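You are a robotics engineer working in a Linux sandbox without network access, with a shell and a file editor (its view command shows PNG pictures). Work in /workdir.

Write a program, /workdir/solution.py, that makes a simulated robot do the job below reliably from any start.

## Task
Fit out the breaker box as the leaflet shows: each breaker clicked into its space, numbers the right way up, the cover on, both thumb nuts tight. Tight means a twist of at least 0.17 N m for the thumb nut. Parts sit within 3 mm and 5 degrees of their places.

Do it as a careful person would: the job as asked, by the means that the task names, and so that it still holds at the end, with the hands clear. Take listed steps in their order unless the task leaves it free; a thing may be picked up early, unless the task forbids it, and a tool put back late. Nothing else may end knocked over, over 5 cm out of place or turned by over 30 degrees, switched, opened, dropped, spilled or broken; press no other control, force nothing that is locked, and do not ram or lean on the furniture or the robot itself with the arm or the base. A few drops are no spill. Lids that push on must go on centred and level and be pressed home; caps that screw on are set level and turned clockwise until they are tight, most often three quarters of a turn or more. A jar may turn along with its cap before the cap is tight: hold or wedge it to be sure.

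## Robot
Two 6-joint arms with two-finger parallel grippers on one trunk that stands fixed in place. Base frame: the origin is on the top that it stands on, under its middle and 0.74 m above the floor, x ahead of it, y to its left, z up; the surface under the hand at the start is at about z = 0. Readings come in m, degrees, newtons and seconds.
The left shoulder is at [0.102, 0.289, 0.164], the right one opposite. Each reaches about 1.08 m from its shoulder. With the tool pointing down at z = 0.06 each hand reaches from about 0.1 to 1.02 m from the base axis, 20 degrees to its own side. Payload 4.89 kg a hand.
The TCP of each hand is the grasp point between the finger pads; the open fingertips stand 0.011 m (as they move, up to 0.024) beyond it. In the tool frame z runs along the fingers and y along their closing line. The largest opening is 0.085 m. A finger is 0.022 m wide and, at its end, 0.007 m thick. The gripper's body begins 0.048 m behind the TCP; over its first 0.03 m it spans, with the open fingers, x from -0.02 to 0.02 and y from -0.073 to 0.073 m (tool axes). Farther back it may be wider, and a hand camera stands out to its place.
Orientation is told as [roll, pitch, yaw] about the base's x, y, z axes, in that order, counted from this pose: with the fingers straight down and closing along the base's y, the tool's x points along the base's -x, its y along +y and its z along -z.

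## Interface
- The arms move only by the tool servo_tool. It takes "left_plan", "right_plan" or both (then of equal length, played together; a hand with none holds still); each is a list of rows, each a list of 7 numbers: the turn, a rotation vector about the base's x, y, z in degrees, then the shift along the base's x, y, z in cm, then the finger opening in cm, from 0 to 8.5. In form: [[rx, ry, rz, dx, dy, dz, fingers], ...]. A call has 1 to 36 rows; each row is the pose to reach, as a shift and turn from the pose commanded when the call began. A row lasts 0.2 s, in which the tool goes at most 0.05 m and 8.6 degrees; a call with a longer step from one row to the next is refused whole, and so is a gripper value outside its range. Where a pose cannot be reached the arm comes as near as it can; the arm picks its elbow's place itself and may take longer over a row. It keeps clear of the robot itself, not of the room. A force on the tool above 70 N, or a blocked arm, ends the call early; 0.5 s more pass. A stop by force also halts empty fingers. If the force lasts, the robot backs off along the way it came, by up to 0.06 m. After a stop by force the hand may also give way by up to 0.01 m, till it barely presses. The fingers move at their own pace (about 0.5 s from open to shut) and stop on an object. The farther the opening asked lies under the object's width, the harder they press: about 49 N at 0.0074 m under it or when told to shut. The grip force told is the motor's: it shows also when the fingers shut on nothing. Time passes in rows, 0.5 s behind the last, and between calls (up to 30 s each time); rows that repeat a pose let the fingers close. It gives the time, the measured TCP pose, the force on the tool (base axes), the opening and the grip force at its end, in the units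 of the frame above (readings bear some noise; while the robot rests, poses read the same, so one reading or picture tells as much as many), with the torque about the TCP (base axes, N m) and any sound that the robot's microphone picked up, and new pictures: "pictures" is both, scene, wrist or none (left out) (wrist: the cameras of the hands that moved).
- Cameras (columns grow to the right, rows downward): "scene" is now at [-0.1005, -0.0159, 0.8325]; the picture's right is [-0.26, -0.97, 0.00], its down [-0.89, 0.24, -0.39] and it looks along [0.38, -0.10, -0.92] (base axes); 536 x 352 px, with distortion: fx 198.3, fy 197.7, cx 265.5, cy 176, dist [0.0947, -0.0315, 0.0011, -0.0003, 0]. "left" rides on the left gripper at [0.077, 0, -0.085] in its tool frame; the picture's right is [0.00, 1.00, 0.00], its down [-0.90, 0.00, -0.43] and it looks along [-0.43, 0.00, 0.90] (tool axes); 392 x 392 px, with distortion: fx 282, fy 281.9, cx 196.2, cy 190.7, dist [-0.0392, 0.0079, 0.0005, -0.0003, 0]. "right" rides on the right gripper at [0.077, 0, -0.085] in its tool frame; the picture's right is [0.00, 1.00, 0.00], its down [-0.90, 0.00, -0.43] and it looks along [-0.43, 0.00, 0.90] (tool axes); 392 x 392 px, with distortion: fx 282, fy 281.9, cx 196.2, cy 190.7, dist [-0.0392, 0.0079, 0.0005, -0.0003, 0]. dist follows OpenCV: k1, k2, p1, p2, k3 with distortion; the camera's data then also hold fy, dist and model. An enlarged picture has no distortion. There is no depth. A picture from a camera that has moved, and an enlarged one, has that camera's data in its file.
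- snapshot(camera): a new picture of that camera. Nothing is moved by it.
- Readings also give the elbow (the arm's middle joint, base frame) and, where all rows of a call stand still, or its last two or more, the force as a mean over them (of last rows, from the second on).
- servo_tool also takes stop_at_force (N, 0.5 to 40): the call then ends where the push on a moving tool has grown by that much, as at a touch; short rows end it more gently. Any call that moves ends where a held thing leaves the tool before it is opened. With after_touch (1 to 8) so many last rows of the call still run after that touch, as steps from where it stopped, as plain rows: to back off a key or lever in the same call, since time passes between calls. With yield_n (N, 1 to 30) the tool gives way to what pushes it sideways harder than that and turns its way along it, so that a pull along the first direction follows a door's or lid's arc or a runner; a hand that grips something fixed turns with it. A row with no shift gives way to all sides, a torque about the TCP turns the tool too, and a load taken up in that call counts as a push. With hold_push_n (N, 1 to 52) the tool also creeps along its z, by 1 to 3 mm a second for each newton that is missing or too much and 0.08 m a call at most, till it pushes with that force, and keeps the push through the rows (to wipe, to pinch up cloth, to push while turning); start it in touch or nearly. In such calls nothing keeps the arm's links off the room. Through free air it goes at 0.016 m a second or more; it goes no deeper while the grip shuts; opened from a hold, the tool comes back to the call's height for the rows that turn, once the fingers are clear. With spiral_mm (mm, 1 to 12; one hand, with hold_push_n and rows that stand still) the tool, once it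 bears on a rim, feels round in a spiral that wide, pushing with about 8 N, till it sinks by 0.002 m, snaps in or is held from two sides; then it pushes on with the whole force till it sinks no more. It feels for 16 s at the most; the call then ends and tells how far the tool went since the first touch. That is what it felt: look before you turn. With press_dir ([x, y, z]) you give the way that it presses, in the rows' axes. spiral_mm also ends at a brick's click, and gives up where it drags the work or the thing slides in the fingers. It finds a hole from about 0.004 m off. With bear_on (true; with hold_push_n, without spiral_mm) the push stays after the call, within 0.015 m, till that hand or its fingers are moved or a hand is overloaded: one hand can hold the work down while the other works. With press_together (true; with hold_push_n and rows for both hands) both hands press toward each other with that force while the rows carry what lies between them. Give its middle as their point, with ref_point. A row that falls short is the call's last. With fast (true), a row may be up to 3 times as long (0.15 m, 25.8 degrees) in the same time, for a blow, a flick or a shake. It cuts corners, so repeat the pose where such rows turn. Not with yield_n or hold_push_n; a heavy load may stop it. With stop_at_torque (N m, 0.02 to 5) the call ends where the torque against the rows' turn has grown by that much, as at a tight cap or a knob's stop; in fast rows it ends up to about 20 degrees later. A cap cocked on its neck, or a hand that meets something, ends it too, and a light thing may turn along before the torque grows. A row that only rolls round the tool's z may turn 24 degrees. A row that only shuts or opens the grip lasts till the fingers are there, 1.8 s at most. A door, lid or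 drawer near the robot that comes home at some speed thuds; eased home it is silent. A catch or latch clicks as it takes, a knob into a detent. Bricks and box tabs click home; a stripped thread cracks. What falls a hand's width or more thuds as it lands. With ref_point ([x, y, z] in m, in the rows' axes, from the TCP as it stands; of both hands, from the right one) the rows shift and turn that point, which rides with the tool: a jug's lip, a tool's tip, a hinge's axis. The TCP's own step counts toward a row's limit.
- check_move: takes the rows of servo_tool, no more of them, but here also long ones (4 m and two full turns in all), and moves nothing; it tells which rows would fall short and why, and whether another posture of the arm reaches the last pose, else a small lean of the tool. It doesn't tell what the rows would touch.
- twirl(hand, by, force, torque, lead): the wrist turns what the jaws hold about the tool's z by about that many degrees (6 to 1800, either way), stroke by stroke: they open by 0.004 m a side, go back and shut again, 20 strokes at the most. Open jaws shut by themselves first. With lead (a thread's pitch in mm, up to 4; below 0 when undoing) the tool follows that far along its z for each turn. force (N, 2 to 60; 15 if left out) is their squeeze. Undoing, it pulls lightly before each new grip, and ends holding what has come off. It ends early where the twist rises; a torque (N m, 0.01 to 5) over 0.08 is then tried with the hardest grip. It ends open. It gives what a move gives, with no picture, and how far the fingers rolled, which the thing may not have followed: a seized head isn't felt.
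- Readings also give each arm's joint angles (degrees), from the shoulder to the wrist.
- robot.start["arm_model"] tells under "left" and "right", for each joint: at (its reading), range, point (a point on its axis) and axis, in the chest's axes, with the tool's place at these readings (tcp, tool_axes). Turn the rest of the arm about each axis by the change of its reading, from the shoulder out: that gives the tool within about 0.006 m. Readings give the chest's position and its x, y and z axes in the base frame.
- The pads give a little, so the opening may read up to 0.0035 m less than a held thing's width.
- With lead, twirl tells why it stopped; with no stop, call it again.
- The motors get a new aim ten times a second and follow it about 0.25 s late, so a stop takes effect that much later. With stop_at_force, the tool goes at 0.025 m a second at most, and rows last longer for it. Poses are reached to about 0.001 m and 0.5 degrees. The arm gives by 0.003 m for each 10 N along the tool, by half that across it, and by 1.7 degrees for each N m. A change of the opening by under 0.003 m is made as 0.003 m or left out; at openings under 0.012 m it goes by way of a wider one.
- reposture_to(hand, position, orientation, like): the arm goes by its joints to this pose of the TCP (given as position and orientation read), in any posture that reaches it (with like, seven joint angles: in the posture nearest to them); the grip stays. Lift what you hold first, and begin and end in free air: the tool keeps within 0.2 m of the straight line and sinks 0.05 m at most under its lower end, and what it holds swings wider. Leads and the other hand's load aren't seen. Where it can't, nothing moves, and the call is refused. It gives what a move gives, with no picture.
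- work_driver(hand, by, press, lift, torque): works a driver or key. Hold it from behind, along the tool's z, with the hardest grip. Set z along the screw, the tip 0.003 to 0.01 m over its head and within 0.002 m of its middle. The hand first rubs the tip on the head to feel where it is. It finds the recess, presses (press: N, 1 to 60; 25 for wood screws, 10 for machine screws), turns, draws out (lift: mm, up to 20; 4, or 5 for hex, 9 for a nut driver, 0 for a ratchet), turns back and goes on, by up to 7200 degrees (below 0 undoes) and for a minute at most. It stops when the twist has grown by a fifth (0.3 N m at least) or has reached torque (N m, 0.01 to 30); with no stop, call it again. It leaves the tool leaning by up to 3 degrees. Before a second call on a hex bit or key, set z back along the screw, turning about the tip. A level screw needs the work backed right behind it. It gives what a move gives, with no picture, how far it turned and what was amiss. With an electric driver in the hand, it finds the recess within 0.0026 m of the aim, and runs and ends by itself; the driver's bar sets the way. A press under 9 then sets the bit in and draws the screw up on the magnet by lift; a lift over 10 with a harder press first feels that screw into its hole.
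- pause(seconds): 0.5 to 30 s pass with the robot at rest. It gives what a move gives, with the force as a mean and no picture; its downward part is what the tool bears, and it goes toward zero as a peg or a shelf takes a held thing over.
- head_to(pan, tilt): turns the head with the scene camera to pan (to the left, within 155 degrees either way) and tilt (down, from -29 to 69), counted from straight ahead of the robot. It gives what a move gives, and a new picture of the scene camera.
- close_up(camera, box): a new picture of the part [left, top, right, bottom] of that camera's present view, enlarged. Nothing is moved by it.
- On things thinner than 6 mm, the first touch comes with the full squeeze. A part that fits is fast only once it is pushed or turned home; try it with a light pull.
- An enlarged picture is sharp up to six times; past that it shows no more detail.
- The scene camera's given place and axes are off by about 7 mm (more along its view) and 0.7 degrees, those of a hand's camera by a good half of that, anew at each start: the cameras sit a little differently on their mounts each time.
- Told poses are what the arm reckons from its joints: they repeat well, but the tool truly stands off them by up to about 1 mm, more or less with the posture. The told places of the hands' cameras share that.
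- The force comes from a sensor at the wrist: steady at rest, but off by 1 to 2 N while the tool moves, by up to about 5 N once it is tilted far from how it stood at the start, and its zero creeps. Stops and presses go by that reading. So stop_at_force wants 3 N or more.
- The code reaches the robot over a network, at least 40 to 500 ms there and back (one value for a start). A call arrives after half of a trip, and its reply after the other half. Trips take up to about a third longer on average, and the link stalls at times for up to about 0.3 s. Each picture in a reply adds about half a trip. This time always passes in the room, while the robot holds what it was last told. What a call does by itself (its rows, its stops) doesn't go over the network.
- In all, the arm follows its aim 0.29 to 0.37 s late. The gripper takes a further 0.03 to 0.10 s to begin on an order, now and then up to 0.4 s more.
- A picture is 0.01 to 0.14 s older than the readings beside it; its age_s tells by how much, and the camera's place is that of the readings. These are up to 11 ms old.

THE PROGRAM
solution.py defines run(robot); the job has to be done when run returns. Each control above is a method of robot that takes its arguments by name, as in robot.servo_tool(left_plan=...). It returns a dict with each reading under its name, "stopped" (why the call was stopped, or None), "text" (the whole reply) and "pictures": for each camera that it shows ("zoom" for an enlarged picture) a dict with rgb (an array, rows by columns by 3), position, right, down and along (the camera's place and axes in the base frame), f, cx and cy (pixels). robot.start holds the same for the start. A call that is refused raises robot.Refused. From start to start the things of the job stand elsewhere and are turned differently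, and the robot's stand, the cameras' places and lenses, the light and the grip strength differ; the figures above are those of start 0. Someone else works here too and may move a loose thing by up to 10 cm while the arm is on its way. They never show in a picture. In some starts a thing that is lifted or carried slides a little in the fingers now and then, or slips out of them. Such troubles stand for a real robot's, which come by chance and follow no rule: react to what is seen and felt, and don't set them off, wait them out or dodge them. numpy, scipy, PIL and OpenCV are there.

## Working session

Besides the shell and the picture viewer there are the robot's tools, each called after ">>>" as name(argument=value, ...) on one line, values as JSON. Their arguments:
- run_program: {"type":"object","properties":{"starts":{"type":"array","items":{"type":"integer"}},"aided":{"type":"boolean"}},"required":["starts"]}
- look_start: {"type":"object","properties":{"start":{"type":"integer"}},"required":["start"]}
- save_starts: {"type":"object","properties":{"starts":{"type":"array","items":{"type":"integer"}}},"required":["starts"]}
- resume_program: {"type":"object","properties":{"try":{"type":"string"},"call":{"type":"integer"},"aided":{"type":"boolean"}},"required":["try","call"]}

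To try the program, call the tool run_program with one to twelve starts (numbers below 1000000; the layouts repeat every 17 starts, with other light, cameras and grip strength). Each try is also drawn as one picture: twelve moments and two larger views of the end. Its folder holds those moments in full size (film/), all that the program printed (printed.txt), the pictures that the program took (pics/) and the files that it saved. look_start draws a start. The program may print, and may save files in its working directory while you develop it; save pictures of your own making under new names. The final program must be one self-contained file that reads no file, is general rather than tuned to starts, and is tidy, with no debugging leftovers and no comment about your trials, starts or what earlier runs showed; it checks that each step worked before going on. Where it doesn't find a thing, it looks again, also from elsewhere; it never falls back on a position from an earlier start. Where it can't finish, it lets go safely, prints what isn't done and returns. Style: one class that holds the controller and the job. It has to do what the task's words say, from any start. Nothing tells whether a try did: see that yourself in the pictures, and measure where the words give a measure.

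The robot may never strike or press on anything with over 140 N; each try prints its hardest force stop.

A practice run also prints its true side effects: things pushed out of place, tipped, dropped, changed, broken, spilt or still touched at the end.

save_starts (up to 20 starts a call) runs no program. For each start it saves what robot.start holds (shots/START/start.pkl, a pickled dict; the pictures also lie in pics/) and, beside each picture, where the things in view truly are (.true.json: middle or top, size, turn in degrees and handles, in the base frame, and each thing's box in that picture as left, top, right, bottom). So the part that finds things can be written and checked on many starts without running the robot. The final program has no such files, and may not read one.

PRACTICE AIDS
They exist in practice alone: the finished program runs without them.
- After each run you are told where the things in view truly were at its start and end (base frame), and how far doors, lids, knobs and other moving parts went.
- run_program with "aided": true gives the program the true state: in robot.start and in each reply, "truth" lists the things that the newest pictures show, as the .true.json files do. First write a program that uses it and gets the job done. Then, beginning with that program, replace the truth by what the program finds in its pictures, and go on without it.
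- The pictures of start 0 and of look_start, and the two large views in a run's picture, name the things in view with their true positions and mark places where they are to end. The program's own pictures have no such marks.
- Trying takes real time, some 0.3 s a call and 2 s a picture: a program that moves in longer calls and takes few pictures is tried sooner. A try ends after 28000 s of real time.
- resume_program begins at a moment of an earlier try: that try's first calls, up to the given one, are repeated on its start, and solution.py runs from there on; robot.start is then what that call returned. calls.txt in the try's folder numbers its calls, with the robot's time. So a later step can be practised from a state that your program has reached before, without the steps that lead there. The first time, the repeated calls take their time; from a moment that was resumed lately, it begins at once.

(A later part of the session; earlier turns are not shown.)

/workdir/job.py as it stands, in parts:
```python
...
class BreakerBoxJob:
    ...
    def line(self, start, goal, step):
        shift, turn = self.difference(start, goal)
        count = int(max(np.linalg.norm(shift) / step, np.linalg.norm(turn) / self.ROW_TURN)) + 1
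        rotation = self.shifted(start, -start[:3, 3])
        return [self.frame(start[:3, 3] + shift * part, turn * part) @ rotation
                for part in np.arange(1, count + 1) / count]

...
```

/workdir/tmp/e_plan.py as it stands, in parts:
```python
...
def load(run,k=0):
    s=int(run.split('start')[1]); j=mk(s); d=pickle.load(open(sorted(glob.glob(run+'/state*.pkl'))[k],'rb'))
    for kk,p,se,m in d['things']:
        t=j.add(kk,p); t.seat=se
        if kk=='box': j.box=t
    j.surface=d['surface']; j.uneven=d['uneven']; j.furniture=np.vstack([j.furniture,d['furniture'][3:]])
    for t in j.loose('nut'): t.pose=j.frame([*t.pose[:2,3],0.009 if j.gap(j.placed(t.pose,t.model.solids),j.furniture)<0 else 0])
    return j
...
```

View /workdir/runs/028_start219/film/08_1264s.png

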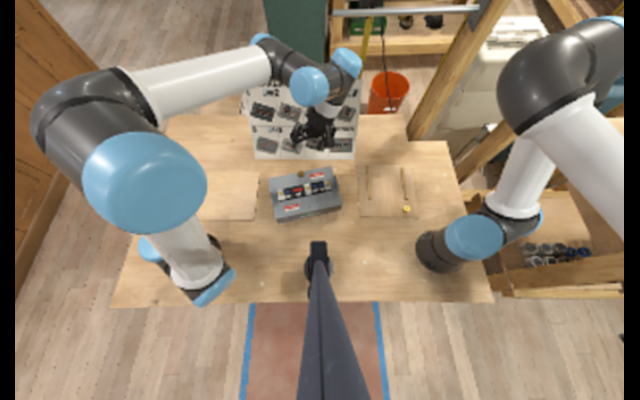

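```bash
cd /workdir; cat tmp/e_bar.py; cat tmp/mv.py | head -40; python - <<'E'
import pickle,cv2,numpy as np
ims=[]
for s in range(17):
    d=pickle.load(open(f'/workdir/shots/{s}/start.pkl','rb')); p=d['pictures']['scene']; im=p['rgb'][:,:,::-1].copy()
    im=cv2.resize(im[:180,130:430],None,fx=1.6,fy=1.6,interpolation=cv2.INTER_CUBIC)
    cv2.putText(im,'%d %s'%(s,np.round(d['head pan, tilt'])),(3,14),0,0.5,(0,255,255),1); ims.append(im)
while len(ims)%4: ims.append(ims[0]*0)
cv2.imwrite('/workdir/tmp/a.png',np.vstack([np.hstack(ims[i:i+4]) for i in range(0,len(ims),4)]))
E
```

```text
import pickle,numpy as np,cv2,glob,os,sys
sys.path.insert(0,'/workdir/tmp')
ims=[]
for s in [1003,1004,1005,1006,1007,1008,1009,1010,1011,1012,1013,1014,29,46,1016,1017,1018,1019]:
    S=pickle.load(open(f'shots/{s}/start.pkl','rb')); P=S['pictures']['scene']
    xs=np.arange(0.80,0.40,-0.002); ys=np.arange(0.0,-0.5,-0.002)
    G=np.dstack([*np.meshgrid(xs,ys,indexing='ij'),np.full((len(xs),len(ys)),0.45)]).reshape(-1,3)
    Rm=np.array([P['right'],P['down'],P['along']]); L=(G-P['position'])@Rm.T
    u,_=cv2.projectPoints(L,np.zeros(3),np.zeros(3),np.array([[P['f'],0,P['cx']],[0,P['fy'],P['cy']],[0,0,1]]),np.array(P['dist']))
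    im=cv2.remap(P['rgb'][:,:,::-1],u.reshape(len(xs),len(ys),2).astype(np.float32),None,cv2.INTER_CUBIC)
    for x in (0.5,0.6,0.7): cv2.line(im,(0,int((0.8-x)/0.002)),(12,int((0.8-x)/0.002)),(0,0,255))
    for y in (0.1,0.2,0.3,0.4): cv2.line(im,(int(y/0.002),190),(int(y/0.002),200),(0,0,255))
    cv2.putText(im,'%d/%d'%(s%17,s),(2,12),0,0.45,(0,255,0)); ims.append(im[:200,:250])
cv2.imwrite('tmp/a.png',np.vstack([np.hstack(ims[i:i+6]) for i in range(0,18,6)]))
import sys,pickle,cv2,numpy as np
def tile(ims,cols,out,sc=1):
    h=max(i.shape[0] for i in ims);w=max(i.shape[1] for i in ims)
    ims=[cv2.copyMakeBorder(i,0,h-i.shape[0],0,w-i.shape[1],0) for i in ims]
    while len(ims)%cols: ims.append(ims[0]*0)
    m=np.vstack([np.hstack(ims[i:i+cols]) for i in range(0,len(ims),cols)])
    cv2.imwrite(out,cv2.resize(m,None,fx=sc,fy=sc,interpolation=cv2.INTER_AREA if sc<1 else cv2.INTER_CUBIC))
```

View /workdir/tmp/a.png

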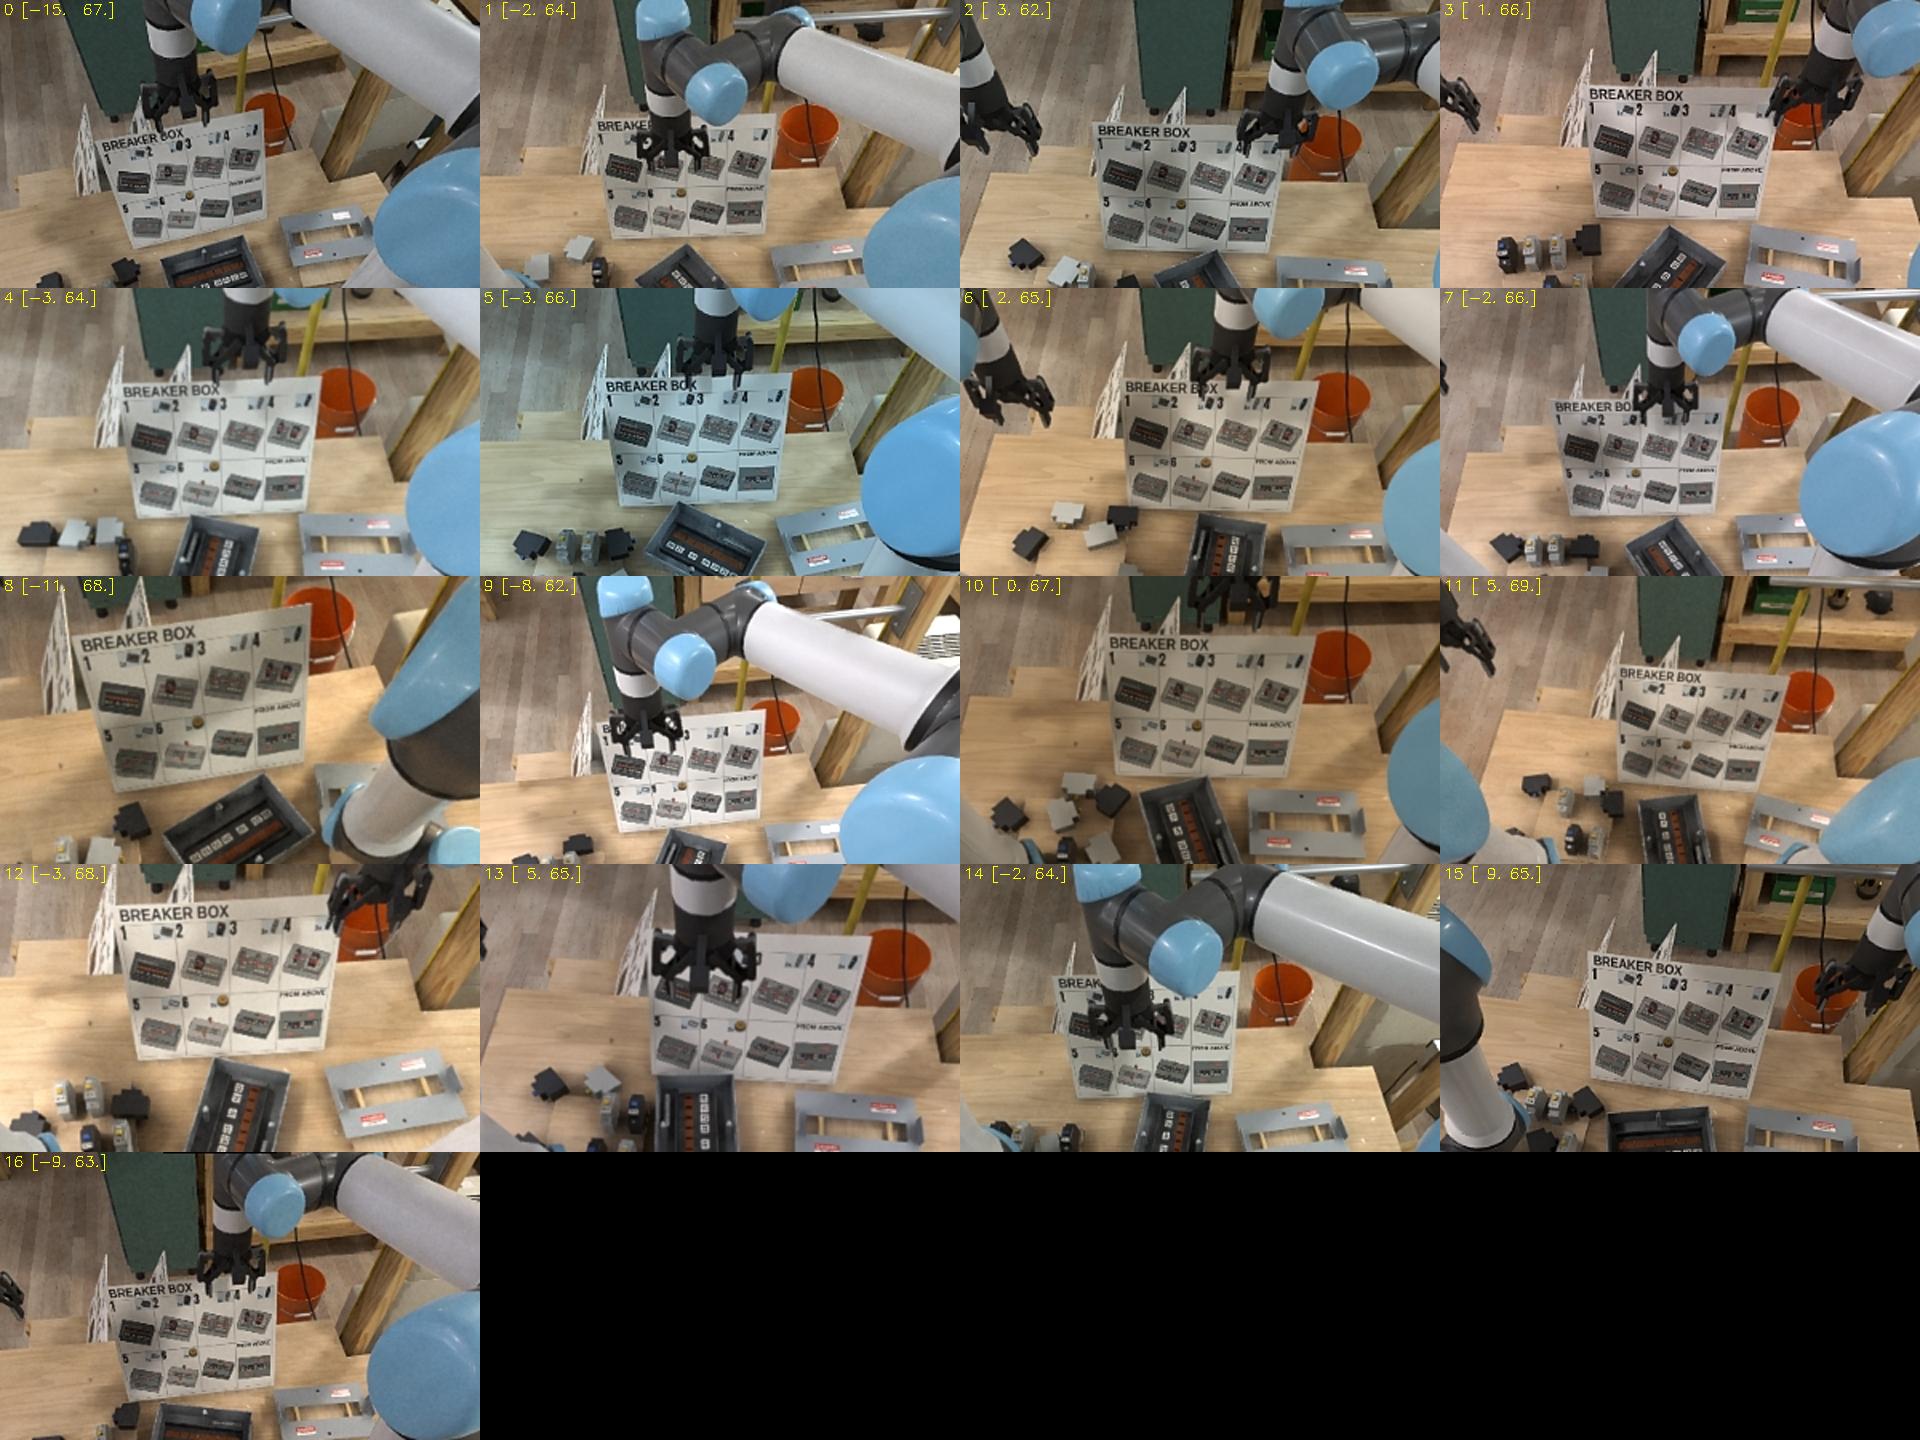

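```bash
cd /workdir; cat > tmp/n3.py <<'E'
import pickle,numpy as np,cv2,glob,os,sys,json
ims=[]
runs=sorted(glob.glob('runs/028_*')+glob.glob('runs/023_*'),key=lambda r:int(r.split('start')[1])%17)
for r in runs:
    f=sorted(glob.glob(r+'/pics/0*_scene.json'))[1]; P=json.load(open(f)); rgb=cv2.imread(f[:-5]+'.png')
    xs=np.arange(0.80,0.40,-0.002); ys=np.arange(0.15,-0.5,-0.002)
    G=np.dstack([*np.meshgrid(xs,ys,indexing='ij'),np.full((len(xs),len(ys)),0.45)]).reshape(-1,3)
    if r==runs[0]: print(P)
    Rm=np.array([P['right'],P['down'],P['along']]); L=(G-P['position'])@Rm.T
    u,_=cv2.projectPoints(L,np.zeros(3),np.zeros(3),np.array([[P['f'],0,P['cx']],[0,P['fy'],P['cy']],[0,0,1]]),np.array(P['dist']))
    im=cv2.remap(rgb,u.reshape(len(xs),len(ys),2).astype(np.float32),None,cv2.INTER_CUBIC)
    for x in (0.5,0.6,0.7): cv2.line(im,(0,int((0.8-x)/0.002)),(12,int((0.8-x)/0.002)),(0,0,255))
    for y in (0.1,0,-0.1,-0.2,-0.3,-0.4): cv2.line(im,(int((0.15-y)/0.002),190 if y else 150),(int((0.15-y)/0.002),200),(0,0,255))
    s=int(r.split('start')[1]); cv2.putText(im,'%d/%d'%(s%17,s),(2,12),0,0.45,(0,255,0)); ims.append(im[:200,:325])
cv2.imwrite('tmp/a.png',np.vstack([np.hstack(ims[i:i+6]) for i in range(0,24,6)]))
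E
python tmp/n3.py
```

```text
{'position': [-0.0972, -0.0001, 0.8336], 'right': [-0.0017, -1.0, 0.0], 'down': [-0.9132, 0.0016, -0.4076], 'along': [0.4075, -0.0007, -0.9132], 'f': 206.8, 'cx': 265.5, 'cy': 176.0, 'fy': 206.2, 'dist': [0.0947, -0.0315, 0.0011, -0.0003, 0], 'model': 'radial', 'age_s': 0.04}
```

View /workdir/tmp/a.png

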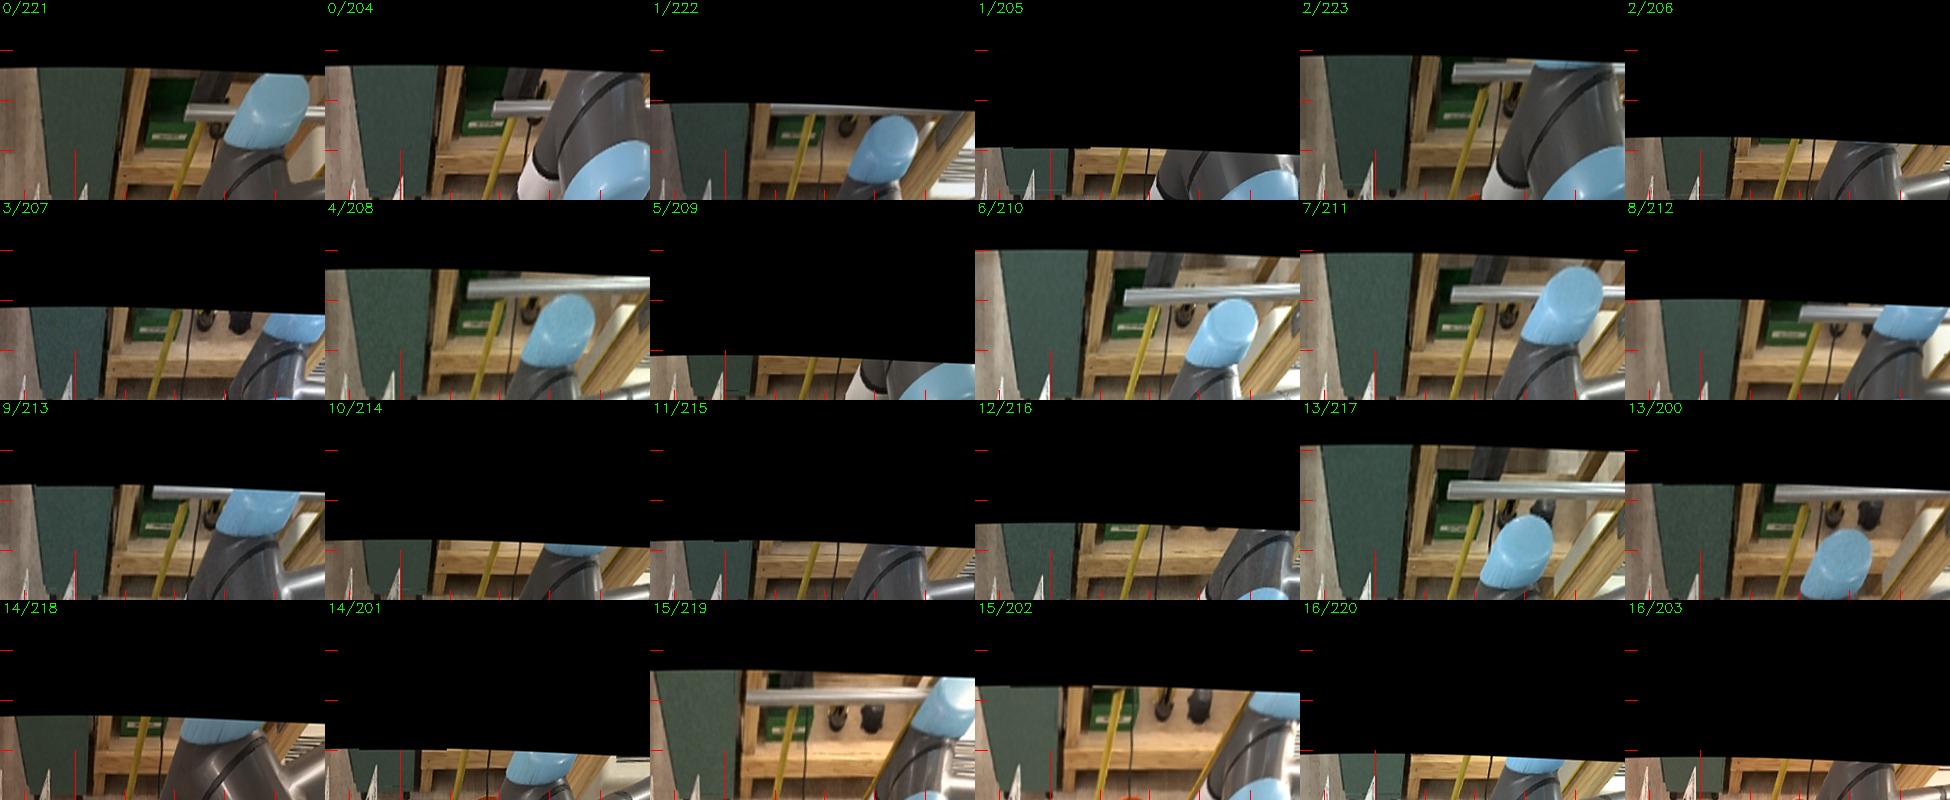

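```bash
cd /workdir; python - <<'E'
import pickle,numpy as np
for s in list(range(17))+list(range(500,520)):
    d=pickle.load(open(f'/workdir/shots/{s}/start.pkl','rb'))
    print(s,s%17,d['left_position'],d['right_position'],d['right_orientation'],np.round(d['pictures']['scene']['position'],2))
E
cat src/60_grasp.py
```

```text
0 0 [0.5739, 0.444, 0.2529] [0.4665, -0.0893, 0.3514] [0.0, 0.0, 0.0] [-0.1  -0.02  0.83]
1 1 [0.3348, 0.7347, 0.2552] [0.4743, 0.0234, 0.2582] [0.0, 0.0, 0.0] [-0.09 -0.    0.84]
2 2 [0.4935, 0.3516, 0.2831] [0.5363, -0.1656, 0.2577] [0.0, 0.0, 0.0] [-0.09  0.    0.84]
3 3 [0.4815, 0.3996, 0.2723] [0.5134, -0.2819, 0.2719] [0.0, 0.0, 0.0] [-0.1   0.    0.83]
4 4 [0.5798, 0.489, 0.309] [0.5548, -0.0898, 0.3187] [0.0, -0.2, 0.0] [-0.09 -0.    0.84]
5 5 [0.4551, 0.4552, 0.2858] [0.5552, -0.0791, 0.2953] [0.1, -0.2, 0.3] [-0.1  -0.    0.83]
6 6 [0.4942, 0.3424, 0.259] [0.5571, -0.065, 0.2801] [0.0, 0.1, 0.0] [-0.1   0.    0.83]
7 7 [0.5748, 0.4714, 0.3139] [0.5597, -0.0473, 0.2473] [0.0, -0.1, 0.0] [-0.1  -0.    0.83]
8 8 [0.6474, 0.2522, 0.3081] [0.4192, -0.6068, 0.3083] [0.0, 0.0, 0.1] [-0.1  -0.01  0.83]
9 9 [0.6, 0.4942, 0.2548] [0.4746, 0.0117, 0.2987] [0.1, 0.0, 0.0] [-0.09 -0.01  0.84]
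10 10 [0.5523, 0.5275, 0.317] [0.5555, -0.0792, 0.3354] [0.0, 0.0, 0.0] [-0.1   0.    0.83]
11 11 [0.4779, 0.4387, 0.3318] [0.4301, -0.5263, 0.3474] [0.0, 0.1, 0.2] [-0.1   0.    0.83]
12 12 [0.5472, 0.516, 0.3501] [0.5133, -0.2818, 0.2722] [0.0, 0.0, 0.0] [-0.1  -0.    0.83]
13 13 [0.4979, 0.4759, 0.2906] [0.3867, 0.0334, 0.3473] [0.0, 0.0, 0.0] [-0.1   0.01  0.83]
14 14 [0.2846, 0.7628, 0.3229] [0.3828, 0.0669, 0.3012] [0.0, 0.0, 0.0] [-0.1  -0.    0.84]
15 15 [0.2872, 0.7616, 0.2777] [0.5136, -0.2815, 0.2724] [0.0, -0.1, 0.0] [-0.1   0.01  0.83]
16 16 [0.5278, 0.3726, 0.2792] [0.5455, -0.1322, 0.2865] [0.0, -0.1, 0.0] [-0.09 -0.01  0.84]
500 7 [0.6125, 0.4591, 0.3382] [0.5609, -0.0209, 0.3208] [0.0, -0.1, 0.0] [-0.09 -0.    0.84]
501 8 [0.6617, 0.2991, 0.2962] [0.4191, -0.6076, 0.2959] [0.0, -0.1, 0.1] [-0.09 -0.01  0.84]
502 9 [0.4873, 0.394, 0.2873] [0.5578, -0.0627, 0.3525] [0.0, 0.0, 0.0] [-0.1  -0.01  0.83]
503 10 [0.4703, 0.397, 0.3413] [0.4748, -0.0091, 0.2585] [0.0, 0.0, 0.1] [-0.1   0.    0.83]
504 11 [0.6044, 0.4379, 0.2819] [0.5548, -0.0852, 0.2891] [0.0, 0.0, 0.0] [-0.1  -0.    0.83]
505 12 [0.5623, 0.4884, 0.2758] [0.5132, -0.2822, 0.2714] [0.0, 0.1, 0.0] [-0.1  -0.01  0.83]
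506 13 [0.4338, 0.5233, 0.3231] [0.5609, -0.0197, 0.3292] [0.0, 0.0, 0.0] [-0.09  0.    0.84]
507 14 [0.1775, 0.8187, 0.2588] [0.4715, 0.0557, 0.27] [0.0, 0.0, 0.0] [-0.1   0.01  0.83]
508 15 [0.3761, 0.4666, 0.2824] [0.5129, -0.2823, 0.2719] [-0.1, 0.0, -0.1] [-0.1   0.01  0.84]
509 16 [0.6013, 0.3703, 0.2457] [0.4737, -0.0346, 0.2951] [0.0, -0.1, 0.0] [-0.1  -0.    0.83]
510 0 [0.5651, 0.4003, 0.3248] [0.5542, -0.0856, 0.3394] [0.0, 0.1, -0.1] [-0.1  -0.02  0.83]
511 1 [0.3195, 0.7284, 0.3197] [0.5594, -0.0464, 0.3189] [0.0, 0.0, 0.0] [-0.1  -0.    0.83]
512 2 [0.6038, 0.3453, 0.3107] [0.5493, -0.1136, 0.3029] [0.1, -0.1, 0.0] [-0.1   0.    0.83]
513 3 [0.6218, 0.4225, 0.3183] [0.5131, -0.2815, 0.2725] [0.0, 0.0, 0.0] [-0.1  -0.01  0.83]
514 4 [0.4262, 0.4205, 0.2877] [0.5509, -0.1058, 0.2718] [0.0, 0.0, 0.1] [-0.09 -0.    0.84]
515 5 [0.4869, 0.3964, 0.2875] [0.4747, -0.0106, 0.2526] [0.0, 0.0, 0.0] [-0.1  -0.01  0.84]
516 6 [0.5403, 0.3556, 0.3535] [0.5527, -0.0982, 0.3119] [-0.1, 0.1, -0.2] [-0.1  -0.    0.83]
517 7 [0.5016, 0.3733, 0.2609] [0.5609, -0.0173, 0.2617] [0.0, 0.0, 0.0] [-0.1  -0.01  0.83]
518 8 [0.549, 0.3098, 0.3187] [0.4194, -0.6075, 0.3178] [0.0, 0.1, -0.1] [-0.1  -0.02  0.83]
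519 9 [0.4722, 0.3918, 0.2933] [0.5608, -0.0217, 0.3188] [0.0, 0.0, 0.0] [-0.1  -0.02  0.83]

    # ------------------------------------------------------------------ planning grasps

    def grasp(self, tip, lean, spin, width, cost, home=False):
        """A way to hold a thing: the tool's pose in its frame, from the place of the fingertips (mm).

        The tool comes from above, spun about its own axis and then leant by a rotation vector.
        With a `home` grasp the thing can be put into its place.
        """
        pose = (self.frame(np.array(tip) / 1000, lean) @ self.frame(turn=(0, 0, spin)) @ self.TOOL_DOWN
                @ self.frame((0, 0, -self.fingertip(width / 1000))))
        return Record(pose=pose, width=width / 1000, cost=cost, home=home)

    def breaker_grasps(self, half):
        """By the ends of the nose or of the body, or by the sides; never on the toggle."""
        grasps = []
        for spin, lean in itertools.product((0, 180), np.arange(-180, 180, 7.5)):
            sine, cosine = np.sin(np.radians(lean)), np.cos(np.radians(lean))
            depth = np.sign(lean) * max(5 - half + 11 * abs(cosine), -9)
            if abs(lean) <= 120:
                grasps += [self.grasp((depth, 0, 47 + 11 * abs(sine)), (0, lean, 0), spin, 44,
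                                      0.6 * abs(sine), lean == 0),
                           self.grasp((depth, 0, 27 - 7 * cosine), (0, lean, 0), spin, 76, 0.1)]
            grasps += [self.grasp((0, -back * sine, 26 + back * cosine), (lean, 0, 0), spin + 90, 2 * half,
                                  0.4 + back / 50) for back in (0, 15)]
        return grasps

    def cover_grasps(self):
        return [self.grasp((x, 0, 2.8), (0, 0, 0), spin, 3, 0, True) for x in (-123.5, 123.5) for spin in (90, 270)]

    def nut_grasps(self):
        """Across the knurl: from above, or aslant with a corner of the pads so that they stay off the table."""
        grasps = []
        for spin in range(0, 360, 15):
            grasps.append(self.grasp((0, 0, 4.5), (0, 0, 0), spin, 25, 0, True))
            spun = self.frame(turn=(0, 0, spin))
            for lean, aside in itertools.product(range(-165, 181, 15), (-9, 0, 9)):
                axis = lean * spun[:3, 1]
                tip = self.carry(self.frame((0, 0, 11), axis) @ spun, np.array([aside, 0, -1.8]))
                grasps.append(self.grasp(tip, axis, spin, 25, 0.3 + abs(aside) / 30))
        return grasps

    def pinches(self, thing):
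        """Further grasps for a thing that lies awkwardly: some part of the pads on any two opposite faces."""
        model, obstacles, choices = thing.model, self.obstacles(thing), []
        pad = np.array(list(itertools.product(range(-10, 11, 2), [0], range(1, 20, 2))))
        for number in self.random.integers(len(model.handles), size=20000):
            centre, turn, half = map(np.array, model.handles[number])
            tip, lean = self.random.uniform(-9 - half, 9 + half) * [1, 0, 1], (0, self.random.uniform(-180, 180), 0)
            points, handle = self.carry(self.frame(tip, lean), pad), self.frame(centre / 1000, turn)
            touched = points[(abs(points) <= half).all(1)] / 1000
            share = len(touched) / min(70, half[0] * half[2])
            grasp = self.grasp(tip, lean, 0, 2 * half[1], 0)
            pose = handle @ grasp.pose
            if share < 0.25 or (thing.pose @ pose)[2, 2] > -0.35:
                continue
            gap = self.gap(self.placed(thing.pose @ pose, self.gripper(grasp.width + 0.008)), obstacles, 0.006)
            if gap > 0.002 and self.gap(self.placed(pose, self.gripper(grasp.width + 0.003)), model.solids) > 0.0005:
                lever = np.linalg.norm(self.carry(handle, touched.mean(0)) - model.middle)
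                choices.append((1 - min(share, 1) + 10 * lever, gap, pose, grasp.width))
        return [Record(pose=pose @ self.frame(turn=(0, 0, spin)), width=width, cost=cost, home=False)
                for cost, _, pose, width in sorted(choices, key=lambda choice: choice[0] - 75 * choice[1])[:200]
                for spin in (0, 180)]

    def lift(self, arm, thing, tool, grasp, obstacles):
        """How high a thing can be lifted once it is gripped, with the posture there; None if it can't."""
        neighbour, held = self.parked_body(self.other(arm)), self.placed(np.linalg.inv(grasp.pose), thing.model.solids)
        for height in (self.HOVER, 0.03):
            above = self.inverse(arm, self.shifted(tool, (0, 0, height)))
            if above is not None and abs(above - self.inverse(arm, tool)).max() < 1:
                hand, own, _ = self.room(arm, above, grasp.width, obstacles, neighbour=neighbour)
                load = self.room(arm, above, grasp.width, self.table, held, neighbour)[2]
                if min(hand, load) > 0.002 and own > self.SELF_GAP:
                    return Record(height=height, above=above, tight=own)
        return None

    def access(self, arm, thing, pose, grasp, obstacles):
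        """How the open hand gets to a thing at a pose, along its z, and upward with it; None if it can't."""
        tool, width = pose @ grasp.pose, grasp.width
        if tool[2, 2] > -0.35:
            return None
        postures = [self.inverse(arm, tool @ self.frame((0, 0, -back))) for back in (0, 0.02, self.HOVER)]
        strikes = sum((np.array(self.apart(tool, failed)) < (0.015, 20)).all() for failed in arm.failed)
        if strikes > 1 or any(angles is None for angles in postures) or np.ptp(postures, axis=0).max() > 1:
            return None
        neighbour = self.parked_body(self.other(arm))
        for spare in (0.016, 0.008):
            opening, least, tight = min(self.WIDE, width + spare), 0.008, 0.015
            for angles, span in zip(postures + postures[:1], (opening, opening, opening, width)):
                hand, own, _ = self.room(arm, angles, span, obstacles, neighbour=neighbour)
                least, tight = min(least, hand), min(tight, own)
                if tight < self.SELF_GAP:
                    return None
                if least < 0.002:
                    break
            else:
                way = self.lift(arm, thing, tool, grasp, obstacles)
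                if way:
                    way.opening, way.hover = opening, postures[2]
                    way.cost = (0.6 - 75 * min(least, (opening - width) / 2) + 12 * (0.015 - min(tight, way.tight))
                                + 12 * (self.HOVER - way.height) + 0.3 * strikes)
                return way
        return None

    def holds(self, arm, thing, pose, grasps):
        """Those of the grasps by which an arm can take a thing at a pose, best first, each with its access."""
        obstacles, now, choices = self.obstacles(thing), self.angles(arm), []
        for grasp in grasps:
            way = self.access(arm, thing, pose, grasp, obstacles)
            if way:
                effort = 0.03 * np.linalg.norm(way.hover - now) + 0.5 * (1 + (pose @ grasp.pose)[2, 2])
                choices.append((grasp.cost + way.cost + effort, grasp, way))
        return [choice[1:] for choice in sorted(choices, key=lambda choice: choice[0])]

    def direct(self, arm, thing, pose, seats):
        """The easiest grasp that takes a thing from a pose to one of its seats, with that seat; or None."""
        obstacles, choices = self.obstacles(thing, *self.fitted()), []
        holds = self.holds(arm, thing, pose, [grasp for grasp in thing.model.grasps if grasp.home])
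        for (order, seat), (grasp, way) in itertools.product(enumerate(seats), holds):
            angles = self.inverse(arm, self.box.pose @ seat @ grasp.pose)
            if angles is not None:
                wish = {"cover": order, "nut": abs(angles[5])}.get(thing.kind, 0)
                choices.append((way.cost + 0.1 * abs(angles - way.above).max() + wish, grasp, seat))
        for _, grasp, seat in sorted(choices, key=lambda choice: choice[0]):
            if self.access(arm, thing, self.box.pose @ seat, grasp, obstacles):
                return grasp, seat
        return None

    def free_spots(self, thing):
        """Some points on the bare table, the roomiest and nearest first, where a thing can be set down."""
        solids = np.vstack([self.obstacles(thing)[1:], self.mast, *(self.parked_body(arm)[:1] for arm in self.arms),
                            *self.uneven])
        spots, size = [], np.linalg.norm(thing.model.solids[:, 12:14], axis=1).max()
        for x, y in itertools.product(np.arange(*self.surface[:2], 0.02), np.arange(*self.surface[2:], 0.02)):
            space = self.gap(self.capsule((x, y, 0), (x, y, 0.1), size)[None], solids, 0.05)
            if space > 0.012:
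                space += self.gap(self.capsule((x, y, 0.24), (x, y, 0.3), 0.15)[None], solids, 0.05)
                space += 0.75 * min(0.07, self.inland((x, y)))
                spots.append((np.linalg.norm(self.middle(thing)[:2] - (x, y)) - 4 * space, x, y))
        chosen = []
        for _, x, y in sorted(spots):
            if all(np.hypot(x - other[0], y - other[1]) > 0.05 for other in chosen):
                chosen.append((x, y, 0))
        return chosen[:4]

    def set_downs(self, arm, thing, pose, holds, rest, spots):
        """Yields grasps with poses on free spots, resting in the given way, that an arm can bring a thing to."""
        obstacles, choices = self.obstacles(thing), []
        for grasp, way in holds:
            lean = 1 + (rest @ grasp.pose)[2, 2]
            for (order, spot), yaw in itertools.product(enumerate(spots), range(0, 360, 30)) if lean < 0.65 else ():
                place = self.frame(spot, (0, 0, yaw)) @ rest
                angles = self.inverse(arm, place @ grasp.pose)
                if angles is not None:
                    cost = grasp.cost + way.cost + (lean + (pose @ grasp.pose)[2, 2]) / 2
                    choices.append((cost + 0.05 * order + 0.08 * np.linalg.norm(angles - way.hover), grasp, place))
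        for _, grasp, place in sorted(choices, key=lambda choice: choice[0])[:800]:
            way = self.access(arm, thing, self.shifted(place, self.TOUCH_DOWN), grasp, obstacles)
            if way and way.cost < 0.35:
                yield grasp, place

    def rests(self, thing):
        """The thing at the origin, lying on each of its faces in turn; first on the one that is nearest to below."""
        model, poses = thing.model, []
        for up in sorted(model.faces, key=lambda up: -thing.pose[2, :3] @ up):
            pose = self.frame(turn=Rotation.align_vectors([0, 0, 1], up)[0].as_rotvec(degrees=True))
            poses.append(self.shifted(pose, [*-self.carry(pose, model.middle)[:2], -self.lowest(model, pose)]))
        return poses

    def plan(self, things, seats):
        """The next move toward seating one of some like parts: to its seat, upright, or to where there is room."""
        pairs = sorted(itertools.product(self.arms, things), key=lambda pair: (
            pair[1].failures, pair[0] is not self.nearer_arm(self.middle(pair[1])), pair[1].inspected is None))
        for arm, thing in pairs:
            level = thing.pose[2, 2] > 0.96 or thing.kind == "cover"
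            found = self.direct(arm, thing, thing.pose, seats) if level else None
            if found:
                return Record(arm=arm, thing=thing, grasp=found[0], seat=found[1], place=None)
        for arm, thing, grasps, rests, useful in self.side_steps(pairs, seats):
            holds = self.holds(arm, thing, thing.pose, grasps)
            spots = self.free_spots(thing) if holds else []
            for rest in rests:
                for grasp, place in itertools.islice(self.set_downs(arm, thing, thing.pose, holds, rest, spots), 12):
                    if useful is None or useful(thing, place):
                        return Record(arm=arm, thing=thing, grasp=grasp, seat=None, place=place)
        return None

    def side_steps(self, pairs, seats):
        """Yields the moves to try when no part can go straight to its seat, each with a test of where it may end.

        A part is stood upright, or laid where it can be stood up; a neighbour is moved; a part is taken anyhow.
        """
        def seatable(thing, pose):
            return any(self.direct(arm, thing, pose, seats) for arm in self.arms)

        def raisable(thing, pose):
            arm, spot = self.nearer_arm(pose[:3, 3]), self.carry(pose, thing.model.middle) * [1, 1, 0]
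            holds = self.holds(arm, thing, pose, thing.model.grasps)
            return any(self.set_downs(arm, thing, pose, holds, np.eye(4), [spot]))

        def distance(other):
            return min(np.linalg.norm(self.middle(other) - self.middle(thing)) for _, thing in pairs)

        for arm, thing in pairs:
            yield arm, thing, thing.model.grasps, [np.eye(4)], seatable
        for arm, thing in pairs:
            yield arm, thing, thing.model.grasps, [rest for rest in self.rests(thing) if rest[2, 2] < 0.9], raisable
        for other, arm in itertools.product(sorted(self.loose(*self.BREAKERS), key=distance), self.arms):
            if 0 < distance(other) < 0.17 and not other.moved:
                yield arm, other, other.model.grasps, [np.eye(4), *self.rests(other)], None
        for arm, thing in pairs:
            yield arm, thing, thing.model.grasps + self.pinches(thing), [np.eye(4), *self.rests(thing)], None
```

```bash
cd /workdir; cat src/70_handle.py; for r in runs/028_*; do echo $r; grep -h "MISHAP" $r/log.txt | cut -c1-150 | head -30; done
```

```text
    # ------------------------------------------------------------------ handling the parts

    def holding(self, arm):
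        width = arm.load.grasp.width
        return max(width - 0.005, 0.0012) < self.reading(arm, "opening") < width + 0.003

    def check_grip(self, arm, slipped):
        """Gives the load up as lost, and notes where, if it is no longer between the fingers."""
        if slipped:
            self.call("servo_tool", **self.plan_rows(arm, [arm.aim] * 3))
        if not self.holding(arm):
            load, arm.load = arm.load, None
            self.lost = self.carry(self.tool(arm) @ load.pose, load.thing.model.middle)
            self.forget(load.thing)
            arm.grip = min(self.WIDE, float(self.reading(arm, "opening")) + 0.008)
            raise RuntimeError(f"the {load.thing.kind} has slipped out")

    def pick(self, arm, thing, grasp):
        """Takes a part, after a last look at it from just above, and lifts it. A grasp that fails gets a strike."""
        model, others, goal = thing.model, self.obstacles(thing), thing.pose @ grasp.pose
        way = self.access(arm, thing, thing.pose, grasp, others)
        if way is None:
            raise RuntimeError(f"there is no room to take the {thing.kind} that way")
        above = self.shifted(goal, (0, 0, way.height))
        arm.failed.append(goal)
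        arm.grip = way.opening
        self.travel(arm, way.hover)
        if not self.reaches(arm, goal, above):
            arm.failed.append(goal)
            raise RuntimeError(f"the {arm.name} arm doesn't reach the {thing.kind} that way")
        pose, support, count = self.fit(model, thing.pose, [self.picture(arm)], (1, 1, 0.3, 0.2, 0.2, 1),
                                        (2.5, 2, 1.5), others)
        if count > 20 and (support < 0.45 or self.apart(pose, thing.pose)[0] > 0.003):
            raise RuntimeError(f"the {thing.kind} has been moved")
        if self.slide(arm, goal, stop_at_force=7):
            if self.apart(self.tool(arm), goal)[0] > 0.006:
                raise RuntimeError(f"a finger met something on its way to the {thing.kind}")
            self.slide(arm, arm.aim @ self.frame((0, 0, -0.004)))
        self.set_grip(arm, 0)
        pose = self.between_pads(np.linalg.inv(self.tool(arm)) @ thing.pose, grasp)
        arm.load = Record(thing=thing, grasp=grasp, pose=pose, origin=thing.pose, looks=model)
        if not self.holding(arm):
            arm.load, arm.grip = None, way.opening
            raise RuntimeError(f"the fingers missed the {thing.kind}")
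        self.note_load(arm, self.picture(arm))
        self.lift_off(arm)
        arm.failed.pop()
        self.slide(arm, above, step=0.015)

    def lift_off(self, arm):
        """The first, careful part of a lift; what doesn't come is left where it is."""
        kind = arm.load.thing.kind
        if self.slide(arm, self.shifted(arm.aim, (0, 0, 0.015)), step=0.004, stop_at_force=14):
            self.let_go(arm)
            raise RuntimeError(f"the {kind} is stuck")

    def between_pads(self, pose, grasp):
        """A thing's pose in the tool once the pads have centred and squared it."""
        ideal = np.linalg.inv(grasp.pose)
        shift, turn = self.difference(ideal, pose)
        return self.frame(ideal[:3, 3] + shift * [1, 0, 1], turn * [0, 1, 0]) @ self.shifted(ideal, -ideal[:3, 3])

    def note_load(self, arm, view):
        """Notes just how the load looks in the fingers, to tell later how far it has slid."""
        load, tool, others = arm.load, self.tool(arm), self.obstacles()[1:]
        spread = np.minimum(load.thing.model.slack, (1, 0.2, 0.2, 0.05, 0.05, 0.05))
        pose, support, _ = self.fit(load.thing.model, tool @ load.pose, [view], spread, (2, 1.5, 1), others,
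                                    axes=tool[:3, :3])
        if support > 0.5:
            load.pose, load.looks = np.linalg.inv(tool) @ pose, self.as_seen(load.thing.model, pose, view, others)

    def check_load(self, arm, view):
        """Measures how the load sits in the fingers, where it may have slid along the pads or turned between them.

        Gives how far it has slid since it was last measured.
        """
        load, tool, model, before = arm.load, self.tool(arm), arm.load.thing.model, arm.load.pose

        def refit(looks, pose, reaches):
            return self.fit(looks, tool @ pose, [view], model.slack, reaches, axes=tool[:3, :3])

        def improved(best, looks, turns):
            slips = itertools.product((-0.005, 0, 0.005), (0, 0.003, 0.006), turns)
            other = max((refit(looks, self.frame((x, 0, z), (0, turn, 0)) @ before, (4, 3, 2, 1.5, 1, 1))
                         for x, z, turn in slips), key=lambda result: result[1])
            return other if other[1] > best[1] + 0.04 else best

        best = refit(load.looks, before, (2, 1.5, 1.2, 1, 1, 1))
        if best[1] < 0.9:
            best = improved(best, load.looks, [0])
        if best[1] < 0.7:
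            best = improved(best, model, (-16, -8, 0, 8, 16))
            load.looks = self.as_seen(model, best[0], view, self.table) if best[1] > 0.6 else load.looks
        if best[1] > 0.45:
            load.pose = np.linalg.inv(tool) @ best[0]
        return self.apart(before, load.pose)[0]

    def present_grasp(self, arm):
        return Record(pose=np.linalg.inv(arm.load.pose), width=arm.load.grasp.width, cost=0)

    def let_go(self, arm):
        """Opens the fingers and draws them back along their length."""
        load, arm.load = arm.load, None
        load.thing.pose, load.thing.inspected = self.tool(arm) @ load.pose, None
        self.set_grip(arm, load.grasp.width + (0.012 if load.thing.kind == "nut" else 0.008))
        self.slide(arm, arm.aim @ self.frame((0, 0, -self.HOVER)), step=0.02)

    def set_down(self, arm, place):
        """Stands the load on the table at a pose, feeling for the touch."""
        def tool(height):
            return self.shifted(place @ np.linalg.inv(arm.load.pose), (0, 0, height))

        planned = tool(0)
        arm.failed.append(planned)
        self.travel(arm, self.inverse(arm, tool(0.04)))
        self.check_load(arm, self.picture(arm))
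        slid = (np.array(self.apart(planned, tool(0))) > (0.003, 2)).any()
        fits = not slid or self.access(arm, arm.load.thing, self.shifted(place, self.TOUCH_DOWN),
                                       self.present_grasp(arm), self.obstacles())
        if not fits or not self.reaches(arm, tool(0), tool(0) @ self.frame((0, 0, -self.HOVER))):
            arm.failed.append(planned)
            raise RuntimeError(f"the {arm.load.thing.kind} can't be set down there as it sits in the fingers")
        arm.failed.pop()
        self.slide(arm, tool(0.018))
        self.slide(arm, tool(-0.006), step=0.003, stop_at_force=4)
        arm.load.thing.moved = True
        self.let_go(arm)

    def line_up(self, arm, seat, height):
        """Brings the load over its seat in the box, by pictures of both. Gives the tool's pose when it is home."""
        def home():
            return self.box.pose @ seat @ np.linalg.inv(arm.load.pose)

        for _ in range(4):
            self.travel(arm, self.inverse(arm, self.shifted(home(), (0, 0, height))))
            view = self.picture(arm)
            self.check_load(arm, view)
            if arm.load.thing.kind != "cover" and not self.check_box([view]):
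                raise RuntimeError("the box isn't in sight")
            distance, angle = self.apart(arm.aim, self.shifted(home(), (0, 0, height)))
            if distance < 0.004 and angle < 3:
                return home()
        raise RuntimeError(f"the {arm.load.thing.kind} can't be lined up with its place")

    def height_over(self, arm, home):
        return self.tool(arm)[2, 3] - home[2, 3]

    def nudges(self):
        """Small shifts along and across the box to try, in turn, when a part lands on an edge."""
        steps = [(0, 0), (0.8, 0), (-0.8, 0), (0, 1.2), (0, -1.2), (1.6, 0), (-1.6, 0), (0, 2.4), (0, -2.4)]
        return [self.box.pose[:3, :2] @ step / 1000 for step in steps]

    def feel_down(self, arm, goal, clear, force):
        """Moves to a height over a pose, then down till the load touches. Gives the height that is left."""
        self.slide(arm, self.shifted(goal, (0, 0, clear)))
        self.slide(arm, self.shifted(goal, (0, 0, -0.003)), step=0.003, stop_at_force=force)
        return self.height_over(arm, goal)

    def ease_up(self, arm):
        self.slide(arm, self.shifted(arm.aim, (0, 0, 0.004)))

    def plug_breaker(self, arm, seat):
        """Lowers a breaker between its neighbours onto the bus and presses it. Tells whether it has clicked."""
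        home, nudges = self.line_up(arm, seat, 0.08), self.nudges()
        last, height = 0.08, self.feel_down(arm, home, 0.068, 8)
        if height > 0.005 and self.check_load(arm, self.picture(arm)) > 0.0025:
            return False
        while height > 0.005:
            self.ease_up(arm)
            if height > last - 0.003:
                nudges.pop(0)
            if not nudges:
                return False
            last, height = height, self.feel_down(arm, self.shifted(home, nudges[0]), height + 0.004, 8)
        touch = self.tool(arm)
        for depth in (0.006, 0.010, 0.014, 0.017):
            if "snap" not in self.heard:
                self.slide(arm, self.shifted(touch, (0, 0, -depth)), step=0.002)
        self.slide(arm, self.tool(arm))
        return "snap" in self.heard

    def preview(self, arm, tool):
        """Measures the box from where the hand will stand with the cover, which then hides most of it."""
        arm.grip = self.WIDE
        self.travel(arm, self.inverse(arm, self.shifted(tool, (0, 0, 0.04))))
        if not self.check_box([self.picture(arm)]):
            raise RuntimeError("the box isn't in sight")

    def lay_cover(self, arm, seat):
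        """Lowers the cover, the held end first so that the slot finds its way along the breakers."""
        home, clear = self.line_up(arm, seat, 0.04), 0.022
        tab = self.carry(home @ arm.load.pose, arm.load.grasp.pose[:3, 3] * [1, 0, 0])
        hinge = self.unit(self.cross(self.box.pose[:3, 3] - tab, np.array([0, 0, 1.0])))
        slanted = self.frame(tab, 2 * hinge) @ self.shifted(home, -tab)
        for nudge in self.nudges():
            if self.feel_down(arm, self.shifted(slanted, nudge), clear, 4) < 0.003:
                self.slide(arm, self.shifted(home, nudge), stop_at_force=6)
                return True
            self.slide(arm, self.shifted(arm.aim, (0, 0, clear - self.height_over(arm, slanted))))
        return False

    def twirl(self, arm, by, torque):
        """Turns a nut on. Gives how far the fingers rolled and why they stopped, if they did."""
        reply = self.call("twirl", hand=arm.name, by=by, force=15, torque=torque, lead=1)
        return reply["fingers rolled"], reply["stopped"] or ""

    def tighten(self, arm):
        """Turns a nut on till it stops, then tries it again, harder if the grip holds.

        Gives how far the fingers rolled and whether it is tight; one that stops within a few turns has only jammed.
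        """
        rolled = 0
        while rolled < 4000:
            angle, stop = self.twirl(arm, 720, self.NUT_TORQUES[1])
            rolled += max(100, angle)
            if stop and "torque asked" not in stop:
                break
            trials = (self.twirl(arm, 30, torque)[1] for torque in self.NUT_TORQUES)
            if (stop or rolled > 2800) and any("torque asked" in trial for trial in trials):
                return rolled, rolled > 1000
        return rolled, False

    def screw_nut(self, arm, seat):
        """Sets a nut on its stud, where it sinks deeper than with its rim on the tip, and turns it till it is tight."""
        home = self.line_up(arm, seat, 0.03)
        on_tip = self.feel_down(arm, home @ self.frame((0, 0.0055, 0)), 0.014, 4)
        self.ease_up(arm)
        if self.feel_down(arm, home, on_tip + 0.004, 4) > on_tip - 0.0014:
            self.play(arm, [arm.aim] * 3, hold_push_n=6, spiral_mm=4)
            arm.aim = self.tool(arm)
        if not 0.002 < self.height_over(arm, home) < on_tip - 0.0014:
            return False
        rolled, tight = self.tighten(arm)
        if not tight:
            self.call("twirl", hand=arm.name, by=-min(rolled + 360, 1800), force=30, lead=-1)
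        arm.aim = self.tool(arm)
        if not tight:
            self.set_grip(arm, 0)
            self.lift_off(arm)
        return tight
runs/028_start212
[78 206s] MISHAP the double can't be set down there as it sits in the fingers  v 30 lost None
[231 514s] MISHAP the single has slipped out  v 69 lost [155.0, 169.0, 103.0]
[282 638s] MISHAP the single has slipped out  v 84 lost [474.0, 313.0, 75.0]
[424 1032s] MISHAP the left arm doesn't reach the nut that way  v 122 lost None
[431 1045s] MISHAP the left arm fell short of its aim  v 124 lost None
[439 1061s] MISHAP the left arm doesn't reach the nut that way  v 126 lost None
[447 1074s] MISHAP the left arm doesn't reach the nut that way  v 128 lost None
runs/028_start213
[59 168s] MISHAP the double has slipped out  v 23 lost [561.0, 330.0, 49.0]
[236 532s] MISHAP the single has slipped out  v 72 lost [371.0, 373.0, 81.0]
[279 631s] MISHAP the single has slipped out  v 85 lost [560.0, 369.0, 91.0]
[303 694s] MISHAP the single has slipped out  v 93 lost [556.0, 377.0, 94.0]
[401 912s] MISHAP the nut has slipped out  v 122 lost [186.0, -293.0, 32.0]
[423 998s] MISHAP the left arm fell short of its aim  v 128 lost None
[437 1019s] MISHAP the nut has slipped out  v 132 lost [186.0, -294.0, 31.0]
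[460 1100s] MISHAP the left arm doesn't reach the nut that way  v 138 lost None
[467 1114s] MISHAP the left arm fell short of its aim  v 140 lost None
[472 1121s] MISHAP the left arm fell short of its aim  v 141 lost None
[477 1129s] MISHAP the left arm fell short of its aim  v 142 lost None
[484 1140s] MISHAP the left arm fell short of its aim  v 144 lost None
[489 1148s] MISHAP the left arm fell short of its aim  v 145 lost None
[497 1161s] MISHAP the left arm doesn't reach the nut that way  v 147 lost None
runs/028_start214
[325 664s] MISHAP a finger met something on its way to the single 0.92/125 v 92 lost None
runs/028_start215
runs/028_start216
[73 193s] MISHAP the double has slipped out  v 27 lost [453.0, 244.0, 100.0]
[166 387s] MISHAP the ground-fault has slipped out  v 53 lost [236.0, 94.0, 123.0]
[402 1060s] MISHAP the nut has slipped out  v 119 lost [167.0, -118.0, 108.0]
runs/028_start217
runs/028_start218
runs/028_start219
[159 350s] MISHAP the single has been moved 0.08/134 v 50 lost None
[362 964s] MISHAP no hand can take hold of the nut  v 107 lost [344.0, 64.0, 66.0]
[394 1143s] MISHAP no hand can take hold of the nut  v 122 lost [344.0, 64.0, 67.0]
[408 1234s] MISHAP no hand can take hold of the nut  v 128 lost [345.0, 61.0, 65.0]
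[416 1285s] MISHAP the left arm was stopped on its way  v 131 lost [345.0, 61.0, 65.0]
[418 1289s] MISHAP the left arm was stopped on its way  v 131 lost [345.0, 61.0, 65.0]
[431 1346s] MISHAP no hand can take hold of the nut  v 137 lost [344.0, 64.0, 66.0]
[445 1437s] MISHAP no hand can take hold of the nut  v 143 lost [344.0, 64.0, 66.0]
[458 1526s] MISHAP no hand can take hold of the nut  v 149 lost [344.0, 64.0, 66.0]
[490 1696s] MISHAP no hand can take hold of the nut  v 164 lost [344.0, 64.0, 66.0]
[504 1787s] MISHAP no hand can take hold of the nut  v 170 lost [344.0, 64.0, 67.0]
[518 1879s] MISHAP no hand can take hold of the nut  v 176 lost [344.0, 64.0, 67.0]
runs/028_start220
[377 750s] MISHAP the left arm doesn't reach the nut that way  v 105 lost None
[412 981s] MISHAP the right arm doesn't reach the nut that way  v 112 lost None
[420 995s] MISHAP the right arm doesn't reach the nut that way  v 114 lost None
[422 998s] MISHAP the right arm fell short of its aim  v 114 lost None
[428 1010s] MISHAP the right arm doesn't reach the nut that way  v 116 lost None
runs/028_start221
[380 902s] MISHAP the left arm fell short of its aim  v 105 lost None
[388 912s] MISHAP the left arm doesn't reach the nut that way  v 107 lost None
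[395 922s] MISHAP the left arm fell short of its aim  v 109 lost None
runs/028_start222
runs/028_start223
[182 414s] MISHAP the ground-fault has slipped out  v 56 lost [393.0, 197.0, 131.0]
```

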